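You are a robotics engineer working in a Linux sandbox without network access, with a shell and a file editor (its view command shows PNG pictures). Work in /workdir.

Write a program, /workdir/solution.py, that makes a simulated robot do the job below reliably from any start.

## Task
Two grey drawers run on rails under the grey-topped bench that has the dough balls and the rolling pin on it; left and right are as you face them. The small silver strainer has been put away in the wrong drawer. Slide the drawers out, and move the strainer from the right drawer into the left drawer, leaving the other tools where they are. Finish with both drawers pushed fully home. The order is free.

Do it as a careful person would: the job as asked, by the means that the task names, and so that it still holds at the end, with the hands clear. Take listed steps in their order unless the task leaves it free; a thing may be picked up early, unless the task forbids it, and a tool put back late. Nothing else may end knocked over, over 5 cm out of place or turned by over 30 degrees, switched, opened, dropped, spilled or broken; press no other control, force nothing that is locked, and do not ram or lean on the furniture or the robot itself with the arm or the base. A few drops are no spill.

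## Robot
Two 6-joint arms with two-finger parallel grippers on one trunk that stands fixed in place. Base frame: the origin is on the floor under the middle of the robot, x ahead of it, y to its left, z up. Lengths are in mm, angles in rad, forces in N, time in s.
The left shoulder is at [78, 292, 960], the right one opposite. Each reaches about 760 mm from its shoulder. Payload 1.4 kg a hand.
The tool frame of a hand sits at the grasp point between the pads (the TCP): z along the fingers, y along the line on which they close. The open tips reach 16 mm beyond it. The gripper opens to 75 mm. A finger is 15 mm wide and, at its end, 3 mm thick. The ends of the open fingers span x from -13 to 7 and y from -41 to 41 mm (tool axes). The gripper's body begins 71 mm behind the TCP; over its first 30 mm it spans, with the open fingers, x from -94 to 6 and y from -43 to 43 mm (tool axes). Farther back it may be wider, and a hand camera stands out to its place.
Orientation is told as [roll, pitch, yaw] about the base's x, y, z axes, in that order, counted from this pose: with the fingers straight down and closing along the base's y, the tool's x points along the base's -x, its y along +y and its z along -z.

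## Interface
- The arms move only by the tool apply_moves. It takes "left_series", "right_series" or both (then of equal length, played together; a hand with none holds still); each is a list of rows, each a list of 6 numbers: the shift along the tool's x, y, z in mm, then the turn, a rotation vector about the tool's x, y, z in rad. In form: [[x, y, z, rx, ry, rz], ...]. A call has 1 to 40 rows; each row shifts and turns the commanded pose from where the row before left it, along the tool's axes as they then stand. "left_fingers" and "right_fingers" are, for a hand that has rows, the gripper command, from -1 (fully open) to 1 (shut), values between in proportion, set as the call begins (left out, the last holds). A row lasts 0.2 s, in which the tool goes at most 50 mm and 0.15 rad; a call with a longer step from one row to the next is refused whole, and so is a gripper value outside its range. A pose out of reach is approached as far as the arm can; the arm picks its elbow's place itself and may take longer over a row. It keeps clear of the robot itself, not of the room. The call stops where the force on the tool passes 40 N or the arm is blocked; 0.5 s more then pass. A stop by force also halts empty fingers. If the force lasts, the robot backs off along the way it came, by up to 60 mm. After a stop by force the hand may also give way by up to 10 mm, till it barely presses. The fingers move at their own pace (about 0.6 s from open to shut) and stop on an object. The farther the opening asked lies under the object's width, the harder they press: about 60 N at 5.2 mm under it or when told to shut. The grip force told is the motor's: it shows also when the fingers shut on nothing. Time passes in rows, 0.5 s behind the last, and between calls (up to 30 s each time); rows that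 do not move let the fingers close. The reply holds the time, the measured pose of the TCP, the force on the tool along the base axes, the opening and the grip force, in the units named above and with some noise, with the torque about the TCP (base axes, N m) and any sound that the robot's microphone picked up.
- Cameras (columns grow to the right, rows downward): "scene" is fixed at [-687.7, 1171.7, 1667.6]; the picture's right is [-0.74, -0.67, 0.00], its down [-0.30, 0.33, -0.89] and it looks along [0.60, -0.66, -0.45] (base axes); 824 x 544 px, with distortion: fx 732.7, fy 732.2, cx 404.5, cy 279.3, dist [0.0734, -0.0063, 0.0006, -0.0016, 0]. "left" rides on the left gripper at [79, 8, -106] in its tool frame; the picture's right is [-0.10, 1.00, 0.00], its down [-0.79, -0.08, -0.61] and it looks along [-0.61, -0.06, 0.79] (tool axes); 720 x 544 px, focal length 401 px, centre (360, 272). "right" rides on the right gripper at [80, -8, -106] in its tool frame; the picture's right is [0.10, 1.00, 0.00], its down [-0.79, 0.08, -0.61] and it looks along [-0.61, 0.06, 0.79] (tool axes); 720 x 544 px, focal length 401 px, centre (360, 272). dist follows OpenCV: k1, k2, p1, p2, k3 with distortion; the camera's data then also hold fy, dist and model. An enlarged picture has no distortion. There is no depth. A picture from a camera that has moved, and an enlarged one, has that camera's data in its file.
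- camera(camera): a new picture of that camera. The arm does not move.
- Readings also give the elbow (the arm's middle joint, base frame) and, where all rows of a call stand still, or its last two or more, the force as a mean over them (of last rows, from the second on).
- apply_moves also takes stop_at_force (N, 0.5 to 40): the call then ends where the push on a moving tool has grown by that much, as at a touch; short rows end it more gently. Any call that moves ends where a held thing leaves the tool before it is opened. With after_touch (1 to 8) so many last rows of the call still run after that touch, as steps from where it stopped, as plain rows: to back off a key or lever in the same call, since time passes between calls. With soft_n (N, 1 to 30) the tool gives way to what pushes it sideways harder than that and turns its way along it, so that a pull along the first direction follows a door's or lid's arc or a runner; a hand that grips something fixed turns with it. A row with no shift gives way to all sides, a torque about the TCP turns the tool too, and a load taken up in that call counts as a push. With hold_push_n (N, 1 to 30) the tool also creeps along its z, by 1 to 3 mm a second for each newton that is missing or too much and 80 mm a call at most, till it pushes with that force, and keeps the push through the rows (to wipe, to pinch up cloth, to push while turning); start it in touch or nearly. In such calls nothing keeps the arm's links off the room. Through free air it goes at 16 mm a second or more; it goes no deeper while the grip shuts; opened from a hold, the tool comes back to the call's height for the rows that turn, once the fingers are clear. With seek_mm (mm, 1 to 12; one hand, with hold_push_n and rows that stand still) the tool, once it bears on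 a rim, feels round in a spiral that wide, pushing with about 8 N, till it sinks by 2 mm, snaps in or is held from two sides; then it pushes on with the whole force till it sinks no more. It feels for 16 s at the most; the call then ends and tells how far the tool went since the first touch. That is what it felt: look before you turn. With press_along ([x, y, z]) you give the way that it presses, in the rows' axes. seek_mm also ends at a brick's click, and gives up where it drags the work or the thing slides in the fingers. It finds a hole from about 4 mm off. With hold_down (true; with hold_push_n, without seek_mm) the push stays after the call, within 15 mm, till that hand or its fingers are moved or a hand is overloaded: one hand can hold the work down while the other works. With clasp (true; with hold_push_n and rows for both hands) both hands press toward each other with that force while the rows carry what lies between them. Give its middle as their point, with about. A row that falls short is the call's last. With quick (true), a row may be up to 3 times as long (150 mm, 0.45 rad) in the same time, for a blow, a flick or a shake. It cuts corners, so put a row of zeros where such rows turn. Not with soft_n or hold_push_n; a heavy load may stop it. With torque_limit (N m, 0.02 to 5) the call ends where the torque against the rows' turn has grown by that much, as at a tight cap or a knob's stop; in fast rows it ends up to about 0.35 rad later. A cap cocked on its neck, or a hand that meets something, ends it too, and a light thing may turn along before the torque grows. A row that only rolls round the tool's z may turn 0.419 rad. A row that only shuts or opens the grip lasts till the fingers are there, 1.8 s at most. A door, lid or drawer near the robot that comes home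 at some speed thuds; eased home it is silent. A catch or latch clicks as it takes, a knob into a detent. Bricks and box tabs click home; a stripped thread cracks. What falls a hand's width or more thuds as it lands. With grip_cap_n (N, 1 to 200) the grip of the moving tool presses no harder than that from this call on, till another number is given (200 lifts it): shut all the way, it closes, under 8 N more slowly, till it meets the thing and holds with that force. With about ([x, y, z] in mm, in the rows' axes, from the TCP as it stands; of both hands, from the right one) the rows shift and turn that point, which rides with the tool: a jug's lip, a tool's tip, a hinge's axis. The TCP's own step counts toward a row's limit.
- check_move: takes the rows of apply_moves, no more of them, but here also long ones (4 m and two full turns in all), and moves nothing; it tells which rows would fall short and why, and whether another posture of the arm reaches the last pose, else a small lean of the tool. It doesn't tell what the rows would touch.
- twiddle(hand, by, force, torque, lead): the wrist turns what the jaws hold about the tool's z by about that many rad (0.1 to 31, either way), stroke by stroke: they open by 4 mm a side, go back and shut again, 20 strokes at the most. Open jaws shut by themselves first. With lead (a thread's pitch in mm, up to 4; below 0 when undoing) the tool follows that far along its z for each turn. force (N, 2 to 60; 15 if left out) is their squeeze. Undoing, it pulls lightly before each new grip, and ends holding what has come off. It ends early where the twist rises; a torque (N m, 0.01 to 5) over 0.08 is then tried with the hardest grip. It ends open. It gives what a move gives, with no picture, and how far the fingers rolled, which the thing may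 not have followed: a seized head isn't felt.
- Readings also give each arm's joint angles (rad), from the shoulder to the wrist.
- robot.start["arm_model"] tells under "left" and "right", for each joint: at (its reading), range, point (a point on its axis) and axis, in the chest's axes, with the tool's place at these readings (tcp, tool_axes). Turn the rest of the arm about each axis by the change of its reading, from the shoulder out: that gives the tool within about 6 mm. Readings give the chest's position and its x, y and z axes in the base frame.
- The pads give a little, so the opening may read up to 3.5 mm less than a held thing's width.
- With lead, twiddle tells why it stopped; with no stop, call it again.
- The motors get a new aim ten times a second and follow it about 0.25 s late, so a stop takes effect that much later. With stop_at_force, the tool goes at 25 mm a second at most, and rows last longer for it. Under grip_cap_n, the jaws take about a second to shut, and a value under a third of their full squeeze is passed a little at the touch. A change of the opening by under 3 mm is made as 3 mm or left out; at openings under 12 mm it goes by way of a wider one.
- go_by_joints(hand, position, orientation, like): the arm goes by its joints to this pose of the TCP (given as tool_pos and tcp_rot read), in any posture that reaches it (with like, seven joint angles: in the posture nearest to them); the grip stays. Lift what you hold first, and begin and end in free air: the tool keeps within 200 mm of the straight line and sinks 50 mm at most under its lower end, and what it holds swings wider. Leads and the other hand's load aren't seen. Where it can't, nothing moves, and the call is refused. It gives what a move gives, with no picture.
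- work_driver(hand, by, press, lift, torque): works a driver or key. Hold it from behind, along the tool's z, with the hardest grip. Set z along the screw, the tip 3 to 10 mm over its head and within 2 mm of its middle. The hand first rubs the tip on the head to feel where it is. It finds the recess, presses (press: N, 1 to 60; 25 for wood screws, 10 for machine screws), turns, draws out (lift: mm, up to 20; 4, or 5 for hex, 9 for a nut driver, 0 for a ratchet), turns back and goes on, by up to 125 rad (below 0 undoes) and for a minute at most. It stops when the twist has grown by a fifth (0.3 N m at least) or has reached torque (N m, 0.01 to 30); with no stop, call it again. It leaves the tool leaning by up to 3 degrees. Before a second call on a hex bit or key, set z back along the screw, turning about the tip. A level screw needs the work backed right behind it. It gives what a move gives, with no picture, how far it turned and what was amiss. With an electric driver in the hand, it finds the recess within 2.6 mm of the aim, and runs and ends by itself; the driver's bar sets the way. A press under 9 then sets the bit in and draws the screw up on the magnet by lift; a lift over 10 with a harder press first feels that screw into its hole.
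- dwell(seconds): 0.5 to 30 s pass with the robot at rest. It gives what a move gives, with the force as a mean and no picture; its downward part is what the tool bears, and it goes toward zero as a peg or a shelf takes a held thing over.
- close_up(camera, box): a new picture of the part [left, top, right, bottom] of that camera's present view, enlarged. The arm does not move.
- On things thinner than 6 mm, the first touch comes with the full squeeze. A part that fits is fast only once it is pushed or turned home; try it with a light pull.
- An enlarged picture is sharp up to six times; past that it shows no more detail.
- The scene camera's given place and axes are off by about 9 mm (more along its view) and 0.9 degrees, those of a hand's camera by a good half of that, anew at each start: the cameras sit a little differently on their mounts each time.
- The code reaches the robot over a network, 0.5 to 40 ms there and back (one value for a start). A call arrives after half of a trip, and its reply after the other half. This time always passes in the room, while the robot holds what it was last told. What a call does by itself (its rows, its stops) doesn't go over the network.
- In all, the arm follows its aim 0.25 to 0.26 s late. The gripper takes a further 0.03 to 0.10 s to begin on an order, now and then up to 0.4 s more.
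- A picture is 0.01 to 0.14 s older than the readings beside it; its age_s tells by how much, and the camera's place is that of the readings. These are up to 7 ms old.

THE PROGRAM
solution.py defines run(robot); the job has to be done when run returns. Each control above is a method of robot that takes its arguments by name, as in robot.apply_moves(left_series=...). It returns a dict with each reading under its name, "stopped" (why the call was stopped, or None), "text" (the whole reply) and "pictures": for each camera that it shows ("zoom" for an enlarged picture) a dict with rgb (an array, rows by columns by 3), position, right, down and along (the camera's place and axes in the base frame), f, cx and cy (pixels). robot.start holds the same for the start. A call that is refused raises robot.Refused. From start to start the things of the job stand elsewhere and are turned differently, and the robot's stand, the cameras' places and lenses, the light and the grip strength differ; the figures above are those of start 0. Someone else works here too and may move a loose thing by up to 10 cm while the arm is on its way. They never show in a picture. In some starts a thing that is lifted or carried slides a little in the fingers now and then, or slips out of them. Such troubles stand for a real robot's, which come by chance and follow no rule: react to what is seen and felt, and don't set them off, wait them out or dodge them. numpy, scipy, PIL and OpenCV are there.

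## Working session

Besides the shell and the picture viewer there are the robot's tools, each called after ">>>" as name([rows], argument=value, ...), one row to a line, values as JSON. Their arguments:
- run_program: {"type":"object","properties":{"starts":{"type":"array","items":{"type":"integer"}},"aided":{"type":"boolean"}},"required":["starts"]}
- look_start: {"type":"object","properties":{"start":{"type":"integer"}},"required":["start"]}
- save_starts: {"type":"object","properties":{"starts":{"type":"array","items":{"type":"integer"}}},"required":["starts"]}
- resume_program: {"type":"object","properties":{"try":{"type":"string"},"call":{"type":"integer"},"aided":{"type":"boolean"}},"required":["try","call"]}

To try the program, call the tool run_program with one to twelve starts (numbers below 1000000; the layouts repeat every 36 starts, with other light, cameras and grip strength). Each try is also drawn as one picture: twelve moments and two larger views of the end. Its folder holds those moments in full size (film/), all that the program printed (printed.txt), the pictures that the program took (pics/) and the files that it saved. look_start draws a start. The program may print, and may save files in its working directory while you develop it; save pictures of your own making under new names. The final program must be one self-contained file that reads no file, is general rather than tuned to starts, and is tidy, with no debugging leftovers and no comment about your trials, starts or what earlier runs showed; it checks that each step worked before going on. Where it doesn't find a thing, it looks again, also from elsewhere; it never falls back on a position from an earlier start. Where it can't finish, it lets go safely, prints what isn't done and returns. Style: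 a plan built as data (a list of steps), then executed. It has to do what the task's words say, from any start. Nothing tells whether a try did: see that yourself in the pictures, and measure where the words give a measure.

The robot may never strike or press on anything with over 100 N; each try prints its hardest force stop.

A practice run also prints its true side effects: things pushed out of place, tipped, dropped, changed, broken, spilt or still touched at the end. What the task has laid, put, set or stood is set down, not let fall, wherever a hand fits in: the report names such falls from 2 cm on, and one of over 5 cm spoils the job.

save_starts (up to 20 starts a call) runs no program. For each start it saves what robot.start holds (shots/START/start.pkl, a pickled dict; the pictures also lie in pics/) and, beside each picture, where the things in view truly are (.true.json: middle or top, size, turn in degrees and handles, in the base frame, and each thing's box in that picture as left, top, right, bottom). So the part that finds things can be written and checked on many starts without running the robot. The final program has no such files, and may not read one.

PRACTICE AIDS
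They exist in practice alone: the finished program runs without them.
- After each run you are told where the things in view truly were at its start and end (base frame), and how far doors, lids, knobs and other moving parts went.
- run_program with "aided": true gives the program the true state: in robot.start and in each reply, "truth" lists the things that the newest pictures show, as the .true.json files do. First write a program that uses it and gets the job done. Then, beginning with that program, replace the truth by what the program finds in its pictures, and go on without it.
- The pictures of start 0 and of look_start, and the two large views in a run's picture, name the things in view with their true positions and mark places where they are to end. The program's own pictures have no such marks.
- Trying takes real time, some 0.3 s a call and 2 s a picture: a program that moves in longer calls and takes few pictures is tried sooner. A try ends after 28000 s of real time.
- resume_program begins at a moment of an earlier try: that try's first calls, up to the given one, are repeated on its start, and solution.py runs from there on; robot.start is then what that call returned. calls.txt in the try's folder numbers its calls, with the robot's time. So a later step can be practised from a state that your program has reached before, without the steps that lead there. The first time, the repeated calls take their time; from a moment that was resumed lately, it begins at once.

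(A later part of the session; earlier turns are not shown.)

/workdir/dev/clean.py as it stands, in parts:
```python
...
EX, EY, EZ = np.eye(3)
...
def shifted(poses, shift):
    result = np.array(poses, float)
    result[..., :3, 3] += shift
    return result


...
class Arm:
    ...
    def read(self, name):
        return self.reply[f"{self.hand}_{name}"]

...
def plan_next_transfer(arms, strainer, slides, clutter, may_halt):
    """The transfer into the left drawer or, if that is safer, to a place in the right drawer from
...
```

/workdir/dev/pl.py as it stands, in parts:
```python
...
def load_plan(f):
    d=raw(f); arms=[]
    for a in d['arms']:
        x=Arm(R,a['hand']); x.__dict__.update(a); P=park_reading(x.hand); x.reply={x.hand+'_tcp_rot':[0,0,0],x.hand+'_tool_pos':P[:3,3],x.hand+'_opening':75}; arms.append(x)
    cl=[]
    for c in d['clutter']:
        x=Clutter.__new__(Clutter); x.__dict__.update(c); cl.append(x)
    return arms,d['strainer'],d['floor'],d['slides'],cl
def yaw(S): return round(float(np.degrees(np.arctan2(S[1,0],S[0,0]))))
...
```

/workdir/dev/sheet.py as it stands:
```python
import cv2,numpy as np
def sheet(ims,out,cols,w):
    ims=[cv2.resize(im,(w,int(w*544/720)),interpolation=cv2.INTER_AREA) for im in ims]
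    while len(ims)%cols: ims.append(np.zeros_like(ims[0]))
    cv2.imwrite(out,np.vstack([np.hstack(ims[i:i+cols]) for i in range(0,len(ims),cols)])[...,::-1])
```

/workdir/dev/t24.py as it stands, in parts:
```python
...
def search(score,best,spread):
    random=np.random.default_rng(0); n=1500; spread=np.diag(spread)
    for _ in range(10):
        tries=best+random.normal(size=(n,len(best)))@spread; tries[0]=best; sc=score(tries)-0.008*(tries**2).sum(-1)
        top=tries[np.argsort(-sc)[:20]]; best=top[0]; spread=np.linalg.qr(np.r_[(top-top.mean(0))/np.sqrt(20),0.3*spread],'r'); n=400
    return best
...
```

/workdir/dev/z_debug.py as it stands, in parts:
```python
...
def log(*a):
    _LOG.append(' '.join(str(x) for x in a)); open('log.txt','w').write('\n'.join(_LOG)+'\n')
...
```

```bash
cd /workdir; cat dev/z_debug.py; cat dev/pl.py; cat dev/t59.py; cat dev/t56.py; sed -n 1,90p dev/c_bench.py
```

```text
import pickle, time, traceback
np.set_printoptions(suppress=True, precision=1, linewidth=220)
_LOG=[]; _N=[0]; _JOB=[None]; _LAST={}
def log(*a):
    _LOG.append(' '.join(str(x) for x in a)); open('log.txt','w').write('\n'.join(_LOG)+'\n')
def _wrap(owner,name,after,before=None):
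    old=getattr(owner,name) if not isinstance(owner,dict) else owner[name]
    def new(*a,**k):
        t=time.process_time()
        if before: before(*a,**k)
        try: r=old(*a,**k)
        except Trouble as e: log('TROUBLE in',name,e); raise
        after(r,time.process_time()-t,*a,**k); return r
    if isinstance(owner,dict): owner[name]=new
    else: setattr(owner,name,new)
def _rows(r,t,s,rows,aim,**o):
    e=s.reading; extra=[l for l in s.reply['text'].split('\n') if not l.startswith(('left_','right_','chest','head','clock','stops so')) and 'joints allow' not in l and l.strip()]
    log(' ',s.hand[0],s.reply['clock'],len(rows),s.pose[:3,3],'lag',e[:3,3]-s.aim[:3,3],np.degrees(turn_vector(e[:3,:3]@s.aim[:3,:3].T)),'F',np.array(s.read('wrist_force')),'op',s.read('opening'),s.read('grip_force'),*(['EXTRA',extra] if extra else []))
_wrap(Arm,'run_rows',_rows)
_wrap(Arm,'take_aim',lambda r,t,s:_rows(r,t,s,[],None))
_wrap(Arm,'command',lambda r,t,s,*a,**k: r or log('  SHORT'))
_wrap(Arm,'follow',lambda r,t,s,path,*a,**k: log('  follow miss',s.pose[:3,3]-path[-1][:3,3]))
_wrap(Arm,'drag',lambda r,t,s,*a,**k: log('DRAG',a,k,'stopped',r,s.pose[:3,3]))
def _truth(v):
    tr={x['name']:x for x in v.rec['truth'] or []}
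    return [[tr[n+' shaping bench drawer']['now'] for n in SIDE if n+' shaping bench drawer' in tr],*([tr['tea strainer'][k] for k in('centre','yaw','tilt','foot_top_z')] if 'tea strainer' in tr else [])]
def _take(self):
    r=self.robot.camera(camera=self.hand); p=r['pictures'][self.hand]
    v=view_of(p,self.reading,self.read('opening'),self.mount_error); _N[0]+=1; v.n=_N[0]
    v.rec=dict(p,tool=self.reading,opening=self.read('opening'),mount_error=self.mount_error,hand=self.hand,truth=r.get('truth'),clock=self.reply['clock'],bench=self.bench,guess=self.pose)
    if _JOB[0]: v.rec.update(slides0=dict(_JOB[0].slides),doubt0=dict(_JOB[0].doubt),slides=dict(_JOB[0].slides),camera=self.pose@v.mount)
    _LAST['view']=v; _save(v); return v
def _save(v):
    d=dict(v.rec); d['rgb']=cv2.imencode('.png',d['rgb'])[1]; pickle.dump(d,open('w%03d.pkl'%v.n,'wb'))
Arm.take_view=_take
def _look(r,t,j,arm):
    v=_LAST['view']; fix=_LAST['fix']
    if r: r.n=v.n; v.rec.update(camera=r.camera)
    v.rec.update(slides=dict(j.slides),good=bool(r)); _save(v)
    d=np.linalg.inv(v.rec['guess'])@arm.pose
    log('LOOK',v.n,arm.hand,'good' if r else 'BAD',list(fix.met.values()),'%.2f'%_LAST['near'].share,'%.2f'%fix.share,'corr',arm.pose[:3,3]-v.rec['guess'][:3,3],np.degrees(turn_vector(d[:3,:3])),'off',arm.offset,'slides',np.array(list(j.slides.values())),*_truth(v))
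_wrap(Job,'look',_look)
_wrap(Job,'__init__',lambda r,t,j,*a:_JOB.__setitem__(0,j))
G=globals()
_wrap(G,'fit_edges',lambda f,t,*a:_LAST.update(near=_LAST.get('fix'),fix=f))
_wrap(G,'find_bench',lambda f,t,v:log('FIND',v.n,f.met,'%.2f'%f.share))
_wrap(G,'bench_from',lambda b,t,s:b is not None and log('BENCH',b[:3,3],np.degrees(turn_vector(b[:3,:3]))))
_wrap(G,'mount_error',lambda e,t,v:log('MOUNT',e))
_wrap(G,'plan_stroke',lambda r,t,arms,name,goal,sl:log('STROKE',name,goal,r and (r[0].hand,r[1],float(r[2])),'%.1fs'%t))
def _yaw(S): return round(float(np.degrees(np.arctan2(S[1,0],S[0,0]))))
_wrap(G,'find_strainer',lambda r,t,views,*a:log('STRAINER',[v.n for v in views],r[:3,3],_yaw(r),r[2,:3]*57.3,hover(r),'%.2f %.2f'%(strainer_match(views,r),certainty(views,r,_JOB[0].slides)),'%.1fs'%t))
def _peek(r,t,view,exp):
    v=_LAST['view']; v.rec.update(expected=exp,seen=r); _save(v)
    log('PEEK',v.n,r[:3,3]-exp[:3,3],np.degrees(turn_vector(r[:3,:3]@exp[:3,:3].T)),'%.2f %.2f'%(strainer_match(view,r),certainty(view,r,_JOB[0].slides)),*_truth(v))
_wrap(G,'refind_strainer',_peek)
def _transfer(r,t,arms,strainer,slides,clutter,*a,**k):
    pickle.dump(dict(strainer=strainer,floor=None,slides=dict(slides),clutter=[c.__dict__ for c in clutter],arms=[{k:v for k,v in x.__dict__.items() if k not in('robot','reply')} for x in arms]),open('plan%03d.pkl'%_N[0],'wb'))
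    if r is None: return log('TRANSFER none')
    P=r.way_in[0]@np.linalg.inv(r.grasp.tool)
    log('TRANSFER %.2f'%r.cost,r.arm.hand,'width',r.grasp.width,r.grasp.tool[:3,3],'z',r.grasp.tool[:3,2]*10,'out',r.way_out[2][:3,3]-r.way_out[0][:3,3],'to',P[:3,3],_yaw(P),'in',r.way_in[2][:3,3]-r.way_in[0][:3,3],'%.1fs'%t)
_wrap(G,"plan_next_transfer",_transfer)
def _fingers(r,t,s,opening,**o):
    if _DEEP and (o.get('grip_cap_n')==40 or _LAST.get('held')):
        _LAST['held']=opening==0; v=s.take_view(); log('HAND',v.n,r,*_truth(v))
def _before(s,opening,**o):
    if _DEEP and opening>0 and _LAST.get('held'):
        v=s.take_view(); log('HELD',v.n,s.pose[:3,3],*_truth(v))
_DEEP=False
_wrap(Arm,'set_fingers',_fingers,_before)
_run=run
def run(robot):
    try: _run(robot)
    except Exception: log(traceback.format_exc()); print(traceback.format_exc()[-600:])
    log('END')
_wrap(Job,'sight_strainer',lambda r,t,j,arm,*a:log('  SIGHT',True,arm.pose[:3,3]-_LAST['view'].rec['guess'][:3,3]))
exec(open('data.py').read()); exec(open('clean.py').read())
class R: start={}
def load_plan(f):
    d=raw(f); arms=[]
    for a in d['arms']:
        x=Arm(R,a['hand']); x.__dict__.update(a); P=park_reading(x.hand); x.reply={x.hand+'_tcp_rot':[0,0,0],x.hand+'_tool_pos':P[:3,3],x.hand+'_opening':75}; arms.append(x)
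    cl=[]
    for c in d['clutter']:
        x=Clutter.__new__(Clutter); x.__dict__.update(c); cl.append(x)
    return arms,d['strainer'],d['floor'],d['slides'],cl
def yaw(S): return round(float(np.degrees(np.arctan2(S[1,0],S[0,0]))))
def hmap(c):
    h=((c.distance==0)*np.arange(25)*4).max(2)
    return cv2.resize(cv2.applyColorMap((h*4).clip(0,255).astype(np.uint8),cv2.COLORMAP_TURBO)[::-1,::-1],(324,392),interpolation=0)
def load_view(run,n):
    d=raw(f'/workdir/runs/{run}/w{n:03d}.pkl'); d['rgb']=cv2.imdecode(d['rgb'],1)
    v=view_of(d,d['tool'],d['opening'],d['mount_error']); v.rgb=d['rgb']; v.rec=d; v.camera=d.get('camera'); v.slides=d.get('slides'); v.truth={t['name']:t for t in d['truth'] or []}; return v
def draw(im,v,pts,col=(255,255,0),cam=None):
    cv2.polylines(im,[v.pixels(v.camera if cam is None else cam,np.array(pts,float)).round().astype(np.int32)],False,col,1)
from sheet import sheet
def draw_strainer(im,v,S,col):
    draw(im,v,place(S,circle(34,30)),col); draw(im,v,place(S,np.array([(-38,9,0),(-55,6,0),(-135,7.3,0),(-140,0,0),(-135,-7.3,0),(-55,-6,0),(-38,-9,0)])),col)
    draw(im,v,place(S,np.array([(37, 7, 0), (44, 6, 0), (46.5, 0, 0), (44, -6, 0), (37, -7, 0)])),col)
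exec(open('pl.py').read())
f=sorted(glob.glob('/workdir/runs/023_start1020/plan*.pkl'))[0]
arms,S,_,sl,cl=load_plan(f); print(S[:3,3],yaw(S),sl)
for arm in arms:
  for x in (-56,-74,-92,-110,-125):
    G=[(t,y,l) for t in range(-10,66,5) for y in (0,180) for l in span(24,8)]
    T=np.array([S@backed(pose(about(EX,l)@tilted(y,t),(x,0,0)),7) for t,y,l in G]); r=hand_risk(arm,T,37,sl,cl); i=np.argmin(r)
    print(arm.hand,x,G[i],'%.2f'%r[i],'reach %.2f'%reach_risk(arm,T[i:i+1])[0])
  x=-74
  for t in range(10,66,5):
    T=(S@backed(pose(tilted(0,t),(x,0,0)),7))[None]; sp=gripper_spheres(37); c=place(T,sp[:,:3])[0]; g=box_gap(c,room_boxes(sl))-sp[:,3]; k=np.argmin(g)
    print('   tilt',t,'reach %.2f'%reach_risk(arm,T)[0],'gap %.1f'%g[k],sp[k],'total %.2f'%hand_risk(arm,T,37,sl,cl)[0])
exec(open('pl.py').read())
old={}; exec(open('bak7/clean.py').read(),old)
fs=sorted(glob.glob('/workdir/runs/01[89]_*/plan*.pkl')+glob.glob('/workdir/runs/02[02]_*/plan*.pkl'))[int(sys.argv[1])::2]
for f in fs:
    arms,S,_,sl,cl=load_plan(f); out=[]
    for fn in (old['plan_next_transfer'],plan_next_transfer):
        t0=time.process_time(); t=fn(arms,S,sl,cl,S[1,3]<0); g=t.grasp; L=t.landing
        br=[brush_risk(np.array(through(w[1:],7)),o,P).max() for w,o,P in((t.way_out,g.opening,S),(t.way_in,g.release,L))]
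        out.append('%.2f %s w%2d out %d/%d in %d/%d brush %.2f %.2f to %d %d %d'%(t.cost,t.arm.hand[0],g.width,*[x for w in(t.way_out,t.way_in) for x in (round((w[1]-w[0])[2,3]),round((w[0]-w[2])[0,3]))],*br,L[0,3],L[1,3],yaw(L)))
    print(f.split('/')[3],'|',' || '.join(out),'%.0fs'%(time.process_time()-t0),flush=True)

# ---------------------------------------------------------------------------------------------
# The bench. Its frame lies on the floor midway between the two shut handles, with x into the
# bench and y to the left. A drawer's own frame lies under its handle and slides with it.
# ---------------------------------------------------------------------------------------------

SIDE = {"left": 1, "right": -1}
SHUT = {"left": 0.0, "right": 0.0}
DRAWER_Y, TRAVEL = 180.0, 320.0
BAR_Z, BAR_RADIUS = 749.0, 6.0
FLOOR_Z, RIM_Z, FRONT_TOP_Z = 696.0, 776.0, 798.0
INSIDE_FRONT, INSIDE_BACK, INSIDE_HALF = 53.0, 450.0, 170.0
SHADE_X = 45.0  # behind this the bench's top shades an open drawer

# Straight edges: start, axis, length, and how far to one side of it a round bar's outline lies.
BENCH_EDGES = [((13, -450, 880), 1, 900, 0), ((17, -450, 847), 1, 900, 0),
               ((38, -450, 807), 1, 900, 0)]
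DRAWER_EDGES = [((37, -177, FRONT_TOP_Z), 1, 354, 0), ((51, -177, FRONT_TOP_Z), 1, 354, 0),
                ((37, -177, 687.5), 1, 354, 0),
                *[((37, y, 688), 2, 110, 0) for y in (-177, 177)],
                *[((70, y, RIM_Z), 0, 360, 0) for y in (-170.5, 170.5)],
                *[((0, -60, BAR_Z), 1, 120, side * BAR_RADIUS) for side in (-1, 1)],
                *[((10, y, BAR_Z), 0, 26, side * BAR_RADIUS)
                  for y in (-71, 71) for side in (-1, 1)]]

# Solids, as boxes between two corners.
BENCH_BOXES = [((14, -2000, 847), (900, 2000, 880)), ((38, -2000, 807), (900, 2000, 850)),
               ((70, -2000, 880), (900, 2000, 1010))]
DRAWER_BOXES = [((37, -177, 688), (INSIDE_FRONT, 177, FRONT_TOP_Z)),
                ((INSIDE_FRONT, -170, 688), (INSIDE_BACK, 170, FLOOR_Z)),
                ((INSIDE_BACK - 2, -173, 688), (INSIDE_BACK + 5, 173, RIM_Z)),
                *[((INSIDE_FRONT, y - 3, 688), (INSIDE_BACK, y + 3, RIM_Z)) for y in (-170, 170)]]


def drawer_origin(name, slides):
    return np.array([-slides[name], DRAWER_Y * SIDE[name], 0.0])


def room_boxes(slides):
    drawers = [np.array(DRAWER_BOXES) + drawer_origin(name, slides) for name in SIDE]
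    return np.concatenate([BENCH_BOXES, *drawers])


def in_sight(points, eye, slides):
    """Whether no part of the bench hides each point from the eye."""
    boxes = np.delete(room_boxes(slides), 2, axis=0)
    sight = (points - eye)[..., None, :] + 1e-9
    near, far = (boxes[:, 0] + 2.5 - eye) / sight, (boxes[:, 1] - 2.5 - eye) / sight
    enter, leave = np.minimum(near, far).max(-1), np.maximum(near, far).min(-1)
    return ~((enter < leave) & (enter < 1) & (leave > 0)).any(-1)


def edge_points(eye, slides):
    """Points on the edges in sight, their edge's axis, and their drawer's side or zero."""
    parts = [(BENCH_EDGES, np.zeros(3), 0)]
    parts += [(DRAWER_EDGES, drawer_origin(name, slides), side) for name, side in SIDE.items()]
    rows = []
    for edges, origin, owner in parts:
        for start, axis, length, aside in edges:
            way = np.eye(3)[axis]
            points = origin + start + np.arange(5, length, 10)[:, None] * way
            points += aside * unit(np.cross(way, points - eye))
            rows.append(np.c_[points, np.tile((axis, owner), (len(points), 1))])
    rows = np.concatenate(rows)
    rows = rows[in_sight(rows[:, :3], eye, slides)]
    return rows[:, :3], rows[:, 3].astype(int), rows[:, 4].astype(int)


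def line_planes(view):
    """For each line of a picture, the normal of its plane through the camera, and its length."""
    rays = view.rays(view.lines)
    lengths = np.linalg.norm(view.lines[:, 1] - view.lines[:, 0], axis=-1)
    return unit(np.cross(rays[:, 0], rays[:, 1])), lengths


def square_up(view, guess, yaw_reach):
    """The camera's rotation near a guess in which most lines run along the three axes."""
    normals, lengths = line_planes(view)
    long = np.argsort(-lengths)[:120]
    leans = turn(np.radians(grid(span(9, 1), span(9, 1), (0,))))
    yaws = turn(np.radians(span(yaw_reach, 1))[:, None] * EZ)
    tries = (yaws[:, None] @ leans @ guess).reshape(-1, 3, 3)
    off = np.abs(tries @ normals[long].T).min(1)
    rotation = tries[np.argmax(np.maximum(1 - (off / 0.03) ** 2, 0) @ lengths[long])]
    for width in (0.015, 0.01, 0.006, 0.004, 0.004):
        turned = normals @ rotation.T
        axes = np.eye(3)[np.abs(turned).argmin(1)]
        off = (turned * axes).sum(-1)
        weight = lengths * np.exp(-0.25 * (off / width) ** 2)
        rotation = turn(fit_step(np.cross(turned, axes), off, weight, np.ones(3))) @ rotation
```

```bash
cd /workdir/dev; grep -n "class Clutter" -A75 d_strainer.py; cat > t60.py <<'EOF'
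import glob,re
import numpy as np
rows={}
for f in sorted(glob.glob('/workdir/runs/0[12]*_start*/log.txt')):
    t=open(f).read(); k=int(re.search(r'start(\d+)',f)[1]); run=f.split('/')[3]
    b=re.search(r'BENCH \[\s*([\d.]+)\s+([-\d.]+).*?\] \[.*?([-\d.]+)\s*\]',t)
    tr=re.search(r'TRANSFER ([\d.]+)',t)
    if not b or not tr: continue
    pre=t[:tr.start()]
    sl=re.findall(r'slides \[\s*([-\d.]+)\s+([-\d.]+)\s*\]',pre)[-1]
    st=re.findall(r'STRAINER \[.*?\] \[\s*([-\d.]+)\s+([-\d.]+)\s+([-\d.]+)\s*\] (-?\d+).* ([\d.]+) ([\d.]+) [\d.]+s',pre)
    st=max(st,key=lambda s:float(s[5]))
    lag=max(float(x) for x in re.findall(r'lag \[\s*([-\d.]+)',pre))
    rows.setdefault(k%36,[]).append('%s bx %s sl %.0f/%.0f rim %.0f depth %.0f yaw %s lag %.0f cost %s'%(run,b[1],float(sl[0]),float(sl[1]),float(st[0]),float(st[0])+float(sl[1]),st[3],lag,tr[1]))
for k in sorted(rows):
    for r in rows[k][-2:]: print(k,r)
EOF
python3 t60.py
```

```text
158:class Clutter:
159-    """Tells how far points are from the things that lie in a drawer; inside them, below zero.
160-
161-    A cell is taken as filled if no picture shows a plain surface there and two pictures show it
162-    against the drawer's lit floor. The strainer is left out.
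163-    """
164-    CELL = 4.0
165-
166-    def __init__(self, views, name, slides, strainer):
167-        origin = drawer_origin(name, slides)
168-        axes = [np.arange(INSIDE_FRONT + 16, INSIDE_BACK - 4, self.CELL), span(160, self.CELL),
169-                FLOOR_Z + np.arange(0, 100, self.CELL)]
170-        cells = np.stack(np.meshgrid(*axes, indexing="ij"), -1) + origin
171-        layers = cells[:, :, 2:17]
172-        seen, bare = np.zeros((2, *layers.shape[:3]), int)
173-        for view in views:
174-            eye, pixels = view.camera[:3, 3], view.pixels(view.camera, layers)
175-            shown = (sample(view.clear, pixels) > 0.5) & in_sight(layers, eye, slides)
176-            bare += shown & (sample(view.busy, pixels) < 0.5)
177-            behind = eye + (layers - eye) * (FLOOR_Z - eye[2]) / (layers[..., 2:] - eye[2])
178-            shown &= behind[..., 0] < SHADE_X
179-            shown &= np.abs(behind[..., 1] - origin[1]) < INSIDE_HALF - 14
180-            seen += shown & (sample(strainer_mask(view, strainer), pixels) < 0.5)
181-        lumps = label((bare == 0) & (seen >= 2))[0]
182-        free = np.ones(cells.shape[:3], bool)
183-        free[:, :, 2:17] = (lumps == 0) | (np.bincount(lumps.ravel())[lumps] < 50)
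184-        free[-1, 0, 0] = False  # so that distances are defined in an empty drawer, too
185-        self.corner = cells[0, 0, 0]
186-        self.distance = self.CELL * (distance_transform_edt(free) - distance_transform_edt(~free))
187-        known = (seen + bare)[::2, ::2, 0] >= 2
188-        self.floor_seen = layers[::2, ::2, 0][known] * (1, 1, 0)
189-
190-    def gap(self, points):
191-        index = np.moveaxis((points - self.corner) / self.CELL, -1, 0)
192-        return map_coordinates(self.distance, index, order=1, cval=99.0, prefilter=False)
0 011_start72 bx 573.4 sl 313/313 rim 6 depth 319 yaw 3 lag 56 cost 1.09
0 020_start108 bx 572.8 sl 312/320 rim -1 depth 318 yaw 3 lag 39 cost 2.54
1 011_start73 bx 623.7 sl 316/318 rim -144 depth 173 yaw -179 lag 23 cost 2.24
1 020_start109 bx 623.5 sl 305/308 rim -131 depth 177 yaw -179 lag 22 cost 3.50
2 019_start74 bx 584. sl 246/312 rim -3 depth 308 yaw 6 lag 28 cost 3.31
2 020_start110 bx 587.7 sl 259/311 rim -0 depth 310 yaw 5 lag 36 cost 4.01
3 020_start111 bx 574.2 sl 312/315 rim -42 depth 273 yaw -172 lag 50 cost 4.30
3 022_start1011 bx 574.1 sl 317/307 rim -36 depth 272 yaw -172 lag 60 cost 4.28
4 020_start112 bx 523.8 sl 275/263 rim -49 depth 214 yaw 4 lag 53 cost 2.90
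4 022_start1012 bx 523.4 sl 272/259 rim -46 depth 212 yaw 3 lag 54 cost 3.26
5 020_start113 bx 625.3 sl 321/319 rim -69 depth 250 yaw 2 lag 42 cost 2.25
5 022_start1013 bx 625.7 sl 314/317 rim -66 depth 250 yaw 2 lag 46 cost 2.03
6 019_start78 bx 573.2 sl 314/316 rim -73 depth 244 yaw -6 lag 43 cost 3.17
6 020_start114 bx 572.9 sl 316/317 rim -72 depth 245 yaw -6 lag 38 cost 2.79
7 011_start79 bx 622.3 sl 317/321 rim -99 depth 222 yaw 174 lag 25 cost 2.57
7 020_start115 bx 621.2 sl 318/319 rim -97 depth 222 yaw 174 lag 34 cost 2.96
8 018_start80 bx 625.7 sl 316/320 rim -13 depth 307 yaw -4 lag 23 cost 3.05
8 020_start116 bx 624.4 sl 313/321 rim -15 depth 306 yaw -4 lag 29 cost 2.55
9 017_start81 bx 623.3 sl 315/320 rim -76 depth 244 yaw -179 lag 24 cost 3.36
9 020_start117 bx 623.3 sl 314/322 rim -76 depth 246 yaw -179 lag 32 cost 4.41
10 017_start82 bx 622.9 sl 320/319 rim -76 depth 244 yaw -178 lag 22 cost 3.27
10 020_start118 bx 621.7 sl 308/318 rim -74 depth 244 yaw -178 lag 26 cost 4.87
11 020_start119 bx 623.7 sl 308/319 rim -79 depth 239 yaw -178 lag 22 cost 5.71
11 022_start1019 bx 623.4 sl 308/310 rim -70 depth 240 yaw -178 lag 21 cost 4.65
12 011_start84 bx 524.2 sl 259/265 rim 20 depth 285 yaw 3 lag 60 cost 2.66
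12 023_start1020 bx 524.1 sl 256/246 rim 37 depth 283 yaw 3 lag 55 cost 16.88
13 017_start85 bx 573. sl 312/312 rim -87 depth 225 yaw -178 lag 46 cost 2.71
13 023_start1021 bx 572.8 sl 318/317 rim -93 depth 225 yaw -179 lag 34 cost 4.45
14 017_start86 bx 523.9 sl 253/270 rim -90 depth 180 yaw -179 lag 57 cost 1.69
14 023_start1022 bx 523.9 sl 264/272 rim -93 depth 178 yaw -178 lag 42 cost 2.06
15 019_start87 bx 624.5 sl 318/313 rim -70 depth 242 yaw 178 lag 26 cost 3.36
15 023_start1023 bx 619.2 sl 322/314 rim -73 depth 241 yaw 178 lag 23 cost 3.35
16 019_start88 bx 522.3 sl 252/285 rim -74 depth 211 yaw -1 lag 34 cost 3.02
16 023_start1024 bx 522.8 sl 270/273 rim -63 depth 210 yaw -2 lag 37 cost 2.35
17 018_start89 bx 573.5 sl 311/312 rim -126 depth 186 yaw -178 lag 37 cost 2.98
17 023_start1025 bx 573.5 sl 312/313 rim -130 depth 183 yaw -178 lag 44 cost 2.61
18 018_start90 bx 675.5 sl 320/319 rim -58 depth 262 yaw 4 lag 18 cost 4.60
18 023_start1026 bx 675.3 sl 320/314 rim -52 depth 262 yaw 4 lag 21 cost 4.19
19 019_start91 bx 620.1 sl 319/318 rim -141 depth 176 yaw -179 lag 34 cost 3.34
19 023_start1027 bx 621.5 sl 319/320 rim -146 depth 174 yaw -179 lag 26 cost 3.28
20 011_start92 bx 672.4 sl 315/320 rim 4 depth 324 yaw -6 lag 22 cost 3.72
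20 023_start1028 bx 673.7 sl 318/318 rim 11 depth 328 yaw -5 lag 22 cost 5.20
21 011_start93 bx 623.9 sl 312/318 rim -76 depth 242 yaw -179 lag 23 cost 3.25
21 023_start1029 bx 623.7 sl 318/312 rim -65 depth 247 yaw -179 lag 29 cost 5.16
22 018_start94 bx 575.5 sl 290/320 rim -116 depth 203 yaw -178 lag 33 cost 1.87
22 023_start1030 bx 574.8 sl 311/318 rim -114 depth 203 yaw -178 lag 54 cost 1.88
23 011_start95 bx 524.4 sl 260/265 rim -55 depth 210 yaw -177 lag 54 cost 2.11
23 023_start1031 bx 524.7 sl 258/255 rim -46 depth 209 yaw -177 lag 62 cost 2.80
24 018_start96 bx 572.8 sl 318/316 rim -112 depth 204 yaw -178 lag 40 cost 2.41
25 011_start97 bx 624.4 sl 313/318 rim 23 depth 342 yaw -3 lag 27 cost 4.02
26 018_start98 bx 523.2 sl 266/268 rim -85 depth 183 yaw -178 lag 56 cost 2.12
27 018_start99 bx 524.1 sl 260/260 rim -79 depth 181 yaw -178 lag 44 cost 2.36
27 019_start99 bx 523.9 sl 253/264 rim -80 depth 184 yaw -179 lag 57 cost 2.54
28 019_start100 bx 619.5 sl 319/317 rim -114 depth 203 yaw -178 lag 38 cost 3.56
29 019_start101 bx 623.3 sl 319/319 rim -89 depth 230 yaw -179 lag 33 cost 4.76
30 019_start102 bx 574.3 sl 314/308 rim -109 depth 199 yaw -174 lag 49 cost 2.06
31 011_start103 bx 624.8 sl 316/312 rim 10 depth 322 yaw 7 lag 21 cost 3.41
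32 017_start68 bx 623.5 sl 320/317 rim 28 depth 344 yaw 7 lag 24 cost 5.38
32 019_start104 bx 624. sl 309/308 rim 38 depth 346 yaw 7 lag 23 cost 4.56
33 017_start69 bx 673.6 sl 318/314 rim 7 depth 322 yaw 1 lag 21 cost 3.59
33 019_start105 bx 672.9 sl 318/317 rim 5 depth 322 yaw 1 lag 23 cost 4.36
34 017_start70 bx 623.4 sl 318/318 rim 5 depth 323 yaw -2 lag 23 cost 3.42
34 018_start70 bx 623.8 sl 310/314 rim 7 depth 321 yaw -1 lag 24 cost 3.64
35 017_start71 bx 523.8 sl 253/263 rim -56 depth 206 yaw -178 lag 56 cost 2.50
35 019_start107 bx 521.6 sl 264/264 rim -58 depth 207 yaw -178 lag 53 cost 2.81
```

```bash
cd /workdir; grep -n "STROKE\|TROUBLE\|DRAG\|BENCH" runs/023_start1028/log.txt | cut -c1-200; awk '/STROKE right 0.0/{f=1} f' runs/023_start1028/log.txt | cut -c1-190 | head -60
```

```text
15:BENCH [673.7 -52.8  -0. ] [ 0.  0. -0.]
18:STROKE right 320.0 ('right', array([90., 40.,  0.]), 320.0) 0.7s
36:DRAG (array([-1., -0., -0.]), np.float64(321.23560422851574)) {'to_stop': np.False_} stopped False [-316.1 -179.   749.7]
40:STROKE right 320.0 None 0.0s
41:STROKE left 320.0 ('left', array([-90.,  40.,   0.]), 320.0) 0.7s
60:DRAG (array([-1., -0., -0.]), np.float64(322.0817859102075)) {'to_stop': np.False_} stopped False [-318.2  173.1  747.8]
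64:STROKE left 320.0 None 0.0s
204:STROKE left 0.0 ('left', array([-90.,  25.,   0.]), 258.58725424653426) 0.6s
222:DRAG (array([1., 0., 0.]), np.float64(60.47150032608869)) {'to_stop': np.False_} stopped False [-261.   180.8  748.6]
226:STROKE left 0.0 ('left', array([-90.,  55.,   0.]), 0.0) 0.6s
253:DRAG (array([1., 0., 0.]), np.float64(261.8427837461577)) {'to_stop': np.True_} stopped True [  3.9 184.6 753.5]
257:STROKE right 0.0 ('right', array([90., 25.,  0.]), 209.10026950935867) 0.7s
278:DRAG (array([1., 0., 0.]), np.float64(110.31953292311249)) {'to_stop': np.False_} stopped False [-209.8 -179.6  751.6]
282:STROKE right 0.0 ('right', array([90., 55., 10.]), 0.0) 0.4s
309:TROUBLE in run_rows the right arm was stopped: stopped in row 6 (right hand): the force on the tool passed its limit at 40 N (the readings are from after the stop); the commanded pose is now the m
310:TROUBLE in command the right arm was stopped: stopped in row 6 (right hand): the force on the tool passed its limit at 40 N (the readings are from after the stop); the commanded pose is now the me
311:TROUBLE in drag the right arm was stopped: stopped in row 6 (right hand): the force on the tool passed its limit at 40 N (the readings are from after the stop); the commanded pose is now the measu
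314:STROKE right 0.0 ('right', array([90., 55., 20.]), 0.0) 0.0s
333:TROUBLE in run_rows the right arm was stopped: stopped in row 6 (right hand): the force on the tool passed its limit at 40 N (the readings are from after the stop); the commanded pose is now the m
334:TROUBLE in command the right arm was stopped: stopped in row 6 (right hand): the force on the tool passed its limit at 40 N (the readings are from after the stop); the commanded pose is now the me
335:TROUBLE in drag the right arm was stopped: stopped in row 6 (right hand): the force on the tool passed its limit at 40 N (the readings are from after the stop); the commanded pose is now the measu
338:STROKE right 0.0 ('right', array([90., 55., 10.]), 0.0) 0.0s
356:DRAG (array([1., 0., 0.]), np.float64(5.8505327124698026)) {'to_stop': np.True_} stopped True [   6.4 -182.2  750. ]
STROKE right 0.0 ('right', array([90., 25.,  0.]), 209.10026950935867) 0.7s
  r 337.8 4 [-402.1 -377.1 1034.3] lag [0.2 0.5 0.2] [ 0.1 -0.2  0.1] F [ 0.   1.3 -1.5] op 30.4 0.1
  l 338.5 0 [-52.8 183.5 772.3] lag [-1.6  1.6 -2.5] [ 0.2  0.3 -0. ] F [0.2 0.1 0.4] op 24.4 0.0
  l 343.3 20 [-410.3  485.6 1027.7] lag [-2.1  0.4 -0.6] [ 0.  -0.1  0.3] F [-5.8 -3.2 -4.4] op 24.4 0.1
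  r 344.0 0 [-402.  -377.  1034.3] lag [0.1 0.1 0. ] [0. 0. 0.] F [-0.4  0.3 -0.7] op 30.4 0.0
  r 348.3 18 [-342.9 -179.4  805.2] lag [1.1 0.6 1.9] [ 0.9 -0.2 -0.3] F [ 0.  -0.4  3.4] op 30.4 0.1
LOOK 31 right good [22, 50, 28] 0.68 0.68 corr [-1.4  2.5  3.6] [-1.   0.3  0.3] off [ 0.2 -2.4 -7.7] slides [  1.4 319.4] [0.0, 317.3]
  r 349.8 2 [-341.1 -176.1  801. ] lag [1.6 2.4 1.9] [ 0.8  0.  -0.2] F [-0.9 -0.4  3.6] op 30.4 0.2
  r 350.8 2 [-338.8 -178.4  793.2] lag [1.6 2.2 2. ] [0.5 0.  0. ] F [ 0.4 -0.2  3.1] op 30.4 0.1
  r 351.8 2 [-337.7 -178.8  785. ] lag [0.1 3.2 1.7] [ 0.5  0.1 -0.1] F [-0.3  1.9  3.3] op 30.4 0.0
  r 352.7 2 [-336.1 -182.4  774.5] lag [-3.4  0.3  0.1] [-0.   0.5 -0.2] F [-2.8 -0.5  3.3] op 30.4 0.0
  r 353.6 2 [-328.8 -181.3  766.2] lag [-2.8 -0.1 -0.1] [-0.1  0.4 -0.2] F [-1.8 -0.1  1.1] op 30.4 0.0
  r 354.5 2 [-323.8 -180.7  759. ] lag [-2.6 -0.3  1.2] [-0.2  0.4 -0.2] F [-2.5 -0.7  2.4] op 30.4 0.0
  r 355.4 2 [-319.3 -180.2  749.7] lag [-2.4 -0.2  1.5] [-0.2  0.3 -0.2] F [-2.  -0.2  1.9] op 30.4 0.0
  follow miss [ 0.1 -0.2  0.7]
  r 356.9 4 [-318.1 -180.3  749.8] lag [-1.2 -0.3  1.6] [-0.3  0.1  0.2] F [-1.4 -0.4  3. ] op 12.0 54.2
  r 359.4 10 [-268.  -180.3  750.4] lag [-41.4  -0.3   2.2] [-1.3  7.8 -0.3] F [-17.8   2.4  18.1] op 11.7 54.1
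  r 360.9 5 [-233.9 -179.6  750.5] lag [-47.6   0.5   2.3] [-1.4  9.3 -0.4] F [-18.7   2.1  17. ] op 11.7 53.8
  r 363.2 9 [-212.1 -180.   750.8] lag [-51.9   0.1   2.6] [-1.7 10.4 -0.5] F [-22.1   0.6  16.1] op 11.7 53.9
  r 364.2 2 [-207.9 -179.6  751.1] lag [-52.    0.4   2.9] [-1.7 10.5 -0.5] F [-19.1   2.   16.6] op 11.7 53.8
  r 364.9 0 [-209.8 -179.6  751.6] lag [-1.9  0.1  0.5] [-0.2  0.4  0. ] F [ 1.   0.6 -0.1] op 11.7 54.3
DRAG (array([1., 0., 0.]), np.float64(110.31953292311249)) {'to_stop': np.False_} stopped False [-209.8 -179.6  751.6]
  r 366.4 4 [-209.6 -179.3  751.5] lag [-1.7  0.4  0.4] [-0.2  0.3  0.2] F [-0.4  0.1  0.6] op 23.7 0.1
  r 369.2 11 [-233.1 -178.1  802.8] lag [ 1.9  1.2 -3.1] [0.4 0.2 0. ] F [ 3.9 -0.8 -1.5] op 23.7 0.1
LOOK 32 right good [6, 54, 30] 0.61 0.63 corr [ 3.2 -2.3  1.2] [-0.2  0.3 -0.2] off [-3. -0. -9.] slides [  1.4 209.4] [0.0, 208.9] [821.0, 188.0, 720.0] 10.0 3 [694.0, 745.0]
STROKE right 0.0 ('right', array([90., 55., 10.]), 0.0) 0.4s
  r 371.8 4 [-231.1 -180.6  803.9] lag [ 0.7  1.  -3.3] [0.2 0.4 0.2] F [ 2.2 -0.5 -1. ] op 29.9 0.0
  r 372.6 0 [-231.1 -180.8  803.7] lag [ 0.  -0.2 -0.2] [ 0.   0.1 -0.1] F [-1.1 -0.7  0.1] op 29.9 0.1
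  r 374.9 8 [-256.8 -190.5  784.8] lag [ 0.9 -0.1  1.9] [ 0.2  0.2 -0. ] F [0.3 2.1 3.4] op 29.9 0.0
LOOK 33 right good [46, 51, 149] 0.66 0.70 corr [-4.4 -0.7  7.9] [ 0.3  1.1 -0.5] off [  1.4   0.6 -16.9] slides [ -0.  207.2] [0.0, 208.9]
  r 376.5 2 [-257.3 -189.8  783.6] lag [-2.4 -0.1 -0.2] [-0.3  0.3 -0.3] F [-1.5  0.6  2.6] op 29.9 0.1
  r 377.4 2 [-246.5 -188.   780. ] lag [-0.9  0.3  2. ] [ 0.  -0.1 -0.2] F [-1.6 -0.4  2.5] op 29.9 0.1
  r 378.4 2 [-240.2 -187.6  771.2] lag [-1.7 -0.5  1. ] [ 0.1 -0.  -0.2] F [-1.2  0.2  5.1] op 29.9 0.1
  r 379.3 2 [-230.5 -185.1  767.2] lag [-0.6 -0.1  2.4] [ 0.3 -0.6 -0.3] F [-1.3 -0.8  2.8] op 29.9 0.1
  r 380.2 2 [-222.2 -183.1  762.3] lag [0.2 0.2 3.9] [ 0.4 -0.8 -0.3] F [-1.   1.   3.4] op 29.9 0.1
  r 381.1 2 [-214.5 -181.3  755.7] lag [0.5 0.6 4.2] [ 0.4 -0.8 -0.2] F [-2.1 -0.1  3.7] op 29.9 0.0
  r 382.0 2 [-206.3 -179.8  750. ] lag [1.  0.5 4.7] [ 0.4 -0.9 -0.2] F [-1.4  0.3  2.1] op 29.9 0.1
  follow miss [0.9 0.2 1. ]
  r 383.5 4 [-205.6 -179.9  750.7] lag [1.7 0.4 5.4] [-0.  -1.1 -0.1] F [-2.   0.   3.9] op 12.0 53.7
  r 387.8 19 [ -27.8 -179.9  751.7] lag [-7.6  0.4  6.4] [-1.1  0.4 -1.2] F [-21.1  -1.1  11.1] op 11.7 54.7
  r 389.6 6 [ -24.8 -180.   752.2] lag [-7.6  0.3  6.9] [-1.1  0.4 -1.2] F [-18.6  -0.9  10.5] op 11.7 53.6
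  r 391.3 6 [ -21.6 -179.9  751.9] lag [-7.4  0.5  6.6] [-1.2  0.5 -1.2] F [-18.3   0.1  10.5] op 11.7 53.5
  r 393.0 6 [ -19.5 -179.9  751.9] lag [-8.3  0.5  6.6] [-1.2  0.5 -1.2] F [-19.1  -0.4  11. ] op 11.7 53.5
  r 394.7 6 [ -15.9 -179.9  752.1] lag [-7.7  0.5  6.8] [-1.2  0.5 -1.2] F [-18.1   0.   10.8] op 11.7 54.2
  r 396.4 6 [ -12.9 -179.9  752.1] lag [-7.7  0.5  6.8] [-1.1  0.6 -1.2] F [-20.4   0.6  12.4] op 11.7 53.7
  r 398.1 6 [ -10.2 -180.   752.1] lag [-8.   0.4  6.8] [-1.1  0.6 -1.2] F [-18.5  -0.6  10.8] op 11.7 54.2
  r 399.8 6 [  -6.5 -180.   752.3] lag [-7.3  0.4  7. ] [-1.1  0.6 -1.2] F [-19.   -0.2  10.9] op 11.7 54.0
  r 401.5 6 [  -2.8 -180.   752.2] lag [-6.6  0.4  6.9] [-1.1  0.6 -1.2] F [-18.2  -0.4  10.7] op 11.7 54.2
  r 403.2 6 [  -0.3 -180.   752.1] lag [-7.1  0.4  6.8] [-1.1  0.6 -1.2] F [-19.6  -0.5   9.9] op 11.7 54.0
  r 405.0 6 [   3.  -180.1  752.1] lag [-6.8  0.3  6.8] [-1.1  0.6 -1.1] F [-19.4  -0.7  11.2] op 11.7 53.9
  r 406.7 6 [   4.8 -179.8  752. ] lag [-8.   0.6  6.7] [-1.1  0.8 -1.2] F [-23.2  -1.   12.6] op 11.7 54.0 EXTRA ['heard: thud']
  r 409.2 0 [   3.5 -179.5  753.9] lag [-0.2  0.7  0.2] [-0.1 -0.  -0. ] F [ 0.3 -0.3 -1.5] op 11.7 54.4
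TROUBLE in run_rows the right arm was stopped: stopped in row 6 (right hand): the force on the tool passed its limit at 40 N (the readings are from after the stop); the commanded pose is now
TROUBLE in command the right arm was stopped: stopped in row 6 (right hand): the force on the tool passed its limit at 40 N (the readings are from after the stop); the commanded pose is now 
TROUBLE in drag the right arm was stopped: stopped in row 6 (right hand): the force on the tool passed its limit at 40 N (the readings are from after the stop); the commanded pose is now the
  r 410.8 4 [   3.4 -179.7  753.8] lag [-0.3  0.5  0.1] [-0.1 -0.  -0. ] F [1.5 0.3 0.1] op 23.7 0.1
  r 413.3 10 [ -47.2 -189.9  779.5] lag [-2.2  0.2 -8.2] [-0.2  0.8 -0.2] F [ 6.2  1.6 -4.3] op 23.7 0.0
STROKE right 0.0 ('right', array([90., 55., 20.]), 0.0) 0.0s
  r 414.6 4 [ -47.  -189.7  779.4] lag [-2.   0.4 -8.3] [-0.1  0.8 -0.1] F [ 2.6  0.7 -2.7] op 29.9 0.1
  r 415.3 0 [ -47.  -189.7  779.1] lag [ 0.   0.  -0.3] [0.1 0.  0. ] F [-2.4 -1.1  2. ] op 29.9 0.0
```

```bash
cd /workdir; grep -l "no longer where" runs/*/printed.txt; for f in $(grep -l "no longer where" runs/*/printed.txt); do d=$(dirname $f); echo == $d; [ -f $d/log.txt ] && grep -o "\[\[*[-0-9.]*, [-0-9.]*, 7[0-9.]*\] [-0-9.]* [0-9]*" $d/log.txt | uniq -c | head -8; done; ls runs/023_start1020 | grep -v "^w" ; grep -c thud runs/023*/log.txt
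```

```text
runs/011_start75/printed.txt
runs/018_start70/printed.txt
runs/018_start80/printed.txt
runs/019_start78/printed.txt
runs/021_start1013/printed.txt
== runs/011_start75
      1 [834.0, -86.0, 720.0] -173.0 3
     24 [574.0, -86.0, 720.0] -173.0 3
      1 [22, 68, 71] 0.73 
      5 [574.0, -86.0, 720.0] -173.0 3
      1 [89, 26, 78] 0.88 
      6 [574.0, -86.0, 720.0] -173.0 3
      1 [26, 77, 73] 0.79 
      4 [574.0, -86.0, 720.0] -173.0 3
== runs/018_start70
      1 [896.0, -161.0, 720.0] -2.0 0
     10 [583.0, -161.0, 720.0] -2.0 0
      1 [17, 96, 74] 0.82 
      5 [583.0, -161.0, 720.0] -2.0 0
      1 [584.0, -163.0, 720.0] 0.0 1
      1 [563.0, -137.0, 720.0] 1.0 1
      8 [563.0, -137.0, 720.0] 1.0 3
      1 [26, 88, 79] 0.83 
== runs/018_start80
      1 [882.0, -127.0, 720.0] -5.0 0
      8 [564.0, -126.0, 720.0] -5.0 3
      1 [0, 71, 77] 0.69 
      2 [564.0, -126.0, 720.0] -5.0 3
      1 [20, 82, 76] 0.79 
      2 [564.0, -126.0, 720.0] -5.0 3
      1 [0, 0, 75] 0.77 
      3 [564.0, -126.0, 720.0] -5.0 3
== runs/019_start78
      1 [770.0, -171.0, 720.0] -7.0 0
      2 [679.0, -170.0, 720.0] -7.0 3
     13 [456.0, -170.0, 720.0] -7.0 3
      1 [0, 23, 7] 0.50 
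      5 [456.0, -170.0, 720.0] -7.0 3
      1 [456.0, -172.0, 720.0] -5.0 0
      1 [376.0, -152.0, 724.0] -81.0 6
      9 [377.0, -149.0, 720.0] -81.0 3
== runs/021_start1013
calls.txt
film
film.png
log.txt
pics
plan024.pkl
plan036.pkl
plan048.pkl
plan060.pkl
plan072.pkl
plan084.pkl
plan097.pkl
plan109.pkl
printed.txt
solution.py
runs/023_start1020/log.txt:0
runs/023_start1021/log.txt:2
runs/023_start1022/log.txt:1
runs/023_start1023/log.txt:0
runs/023_start1024/log.txt:2
runs/023_start1025/log.txt:1
runs/023_start1026/log.txt:0
runs/023_start1027/log.txt:0
runs/023_start1028/log.txt:1
runs/023_start1029/log.txt:0
runs/023_start1030/log.txt:0
runs/023_start1031/log.txt:1
```

```bash
cd /workdir/dev; cat > t61.py <<'EOF'
exec(open('pl.py').read())
import copy
f=sorted(glob.glob('/workdir/runs/023_start1020/plan*.pkl'))[0]
arms,S,_,sl,cl=load_plan(f)
for extra in (0,8,16,25,40,60,74):
    s2=dict(sl); s2['right']+=extra; c2=copy.deepcopy(cl); c2[1].corner=c2[1].corner-extra*EX; c2[1].floor_seen=c2[1].floor_seen-extra*EX
    S2=shifted(S,-extra*EX); t0=time.process_time()
    t=plan_next_transfer(arms,S2,s2,c2,True); g=t.grasp; L=t.landing
    print(extra,'%.2f'%t.cost,t.arm.hand,g.width,g.tool[:3,3].round(),(S2@g.tool)[:3,2].round(2),'out',(t.way_out[2]-t.way_out[0])[:3,3].round(),'to',L[:3,3].round(),yaw(L),'%.0fs'%(time.process_time()-t0),flush=True)
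EOF
OMP_NUM_THREADS=1 python3 t61.py
```

```text
0 16.88 left 14 [-59.   3.   6.] [ 0.6 -0.3 -0.7] out [-85.   0.  70.] to [-155.   68.  731.] -90 13s
8 6.72 left 14 [-59.   1.   6.] [ 0.6 -0.1 -0.8] out [-85.   0.  70.] to [-155.   68.  730.] -90 14s
16 5.17 left 14 [-75.   1.   7.] [ 0.4 -0.1 -0.9] out [-85.   0.  55.] to [-51. 236. 730.] -10 15s
25 3.41 left 14 [-58.   1.   7.] [ 0.6 -0.1 -0.8] out [-85.   0.  70.] to [-155.   68.  730.] -90 15s
40 2.62 left 14 [-58.  -1.   7.] [ 0.5  0.1 -0.9] out [-50.   0.  55.] to [-139.  292.  730.] 80 16s
60 2.47 left 14 [-58.  -1.   7.] [ 0.5  0.1 -0.9] out [-50.   0.  70.] to [-139.  292.  730.] 80 17s
74 2.25 left 14 [-58.   0.   7.] [ 0.5  0.  -0.9] out [-25.   0.  70.] to [ -19. -204.  730.] -20 17s
```

```bash
cd /workdir; cat > dev/t62.py <<'EOF'
import glob,re
import numpy as np
for f in sorted(glob.glob('/workdir/runs/0[12]*_start*/log.txt')):
    L=open(f).read().split('\n'); prev=None; grip=False; started=False
    for i,l in enumerate(L):
        if l.startswith('TRANSFER'): started=True
        if started and re.search(r' op [\d.]+ (2\d|3\d|4\d)\.\d',l): break
        m=re.search(r'\[([\d.]+), ([\d.]+)\] \[([-\d.]+), ([-\d.]+), ([\d.]+)\] ([-\d.]+)',l)
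        if m:
            p=np.array([float(m[3])+float(m[2]),float(m[4]),float(m[6])])
            if prev is not None and (np.linalg.norm((p-prev[0])[:2])>8): print(f.split('/')[3],'lines',prev[1],i,prev[0],p,l[:8])
            prev=(p,i)
EOF
python3 dev/t62.py
```

```text
011_start74 lines 24 41 [889. 433.  51.] [983. 207.  51.] LOOK 10 
017_start80 lines 112 125 [ 881.7 -126.    -5. ] [ 895.7 -153.     2. ] HAND 22 
018_start91 lines 166 175 [ 844. -179. -178.] [ 850. -169. -169.] HAND 30 
018_start91 lines 175 235 [ 850. -169. -169.] [ 780.  144. -172.] LOOK 33 
018_start91 lines 251 268 [ 780.  144. -172.] [ 931.  144. -172.] LOOK 38 
018_start91 lines 268 320 [ 931.  144. -172.] [ 895.9  144.  -172. ] LOOK 42 
019_start74 lines 25 41 [889. 433.  51.] [981.7 210.   51. ] LOOK 10 
019_start91 lines 165 174 [ 844. -179. -178.] [ 838. -187.  170.] HAND 30 
019_start91 lines 174 235 [ 838. -187.  170.] [ 775.  137. -178.] LOOK 33 
019_start91 lines 251 267 [ 775.  137. -178.] [ 919.  137. -178.] LOOK 38 
020_start110 lines 25 42 [889. 433.  51.] [980.3 215.   51. ] LOOK 10 
023_start1020 lines 169 197 [759.1 -64.    3. ] [765.1 -85.    5. ] LOOK 29 
023_start1027 lines 162 228 [ 844. -179. -178.] [ 783.  133. -179.] LOOK 28 
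023_start1027 lines 244 261 [ 783.  133. -179.] [ 879.  133. -179.] LOOK 33 
023_start1027 lines 266 293 [ 879.  133. -179.] [1100.  133. -179.] LOOK 35 
023_start1030 lines 166 236 [ 821.8 -100.  -178. ] [ 752.8  311.  -170. ] LOOK 28 
023_start1030 lines 272 289 [ 752.8  311.  -170. ] [ 934.8  311.  -170. ] LOOK 37 
023_start1030 lines 294 321 [ 934.8  311.  -170. ] [1059.8  310.  -169. ] LOOK 39 
023_start1030 lines 321 345 [1059.8  310.  -169. ] [ 904.1  310.  -169. ] LOOK 41 
```

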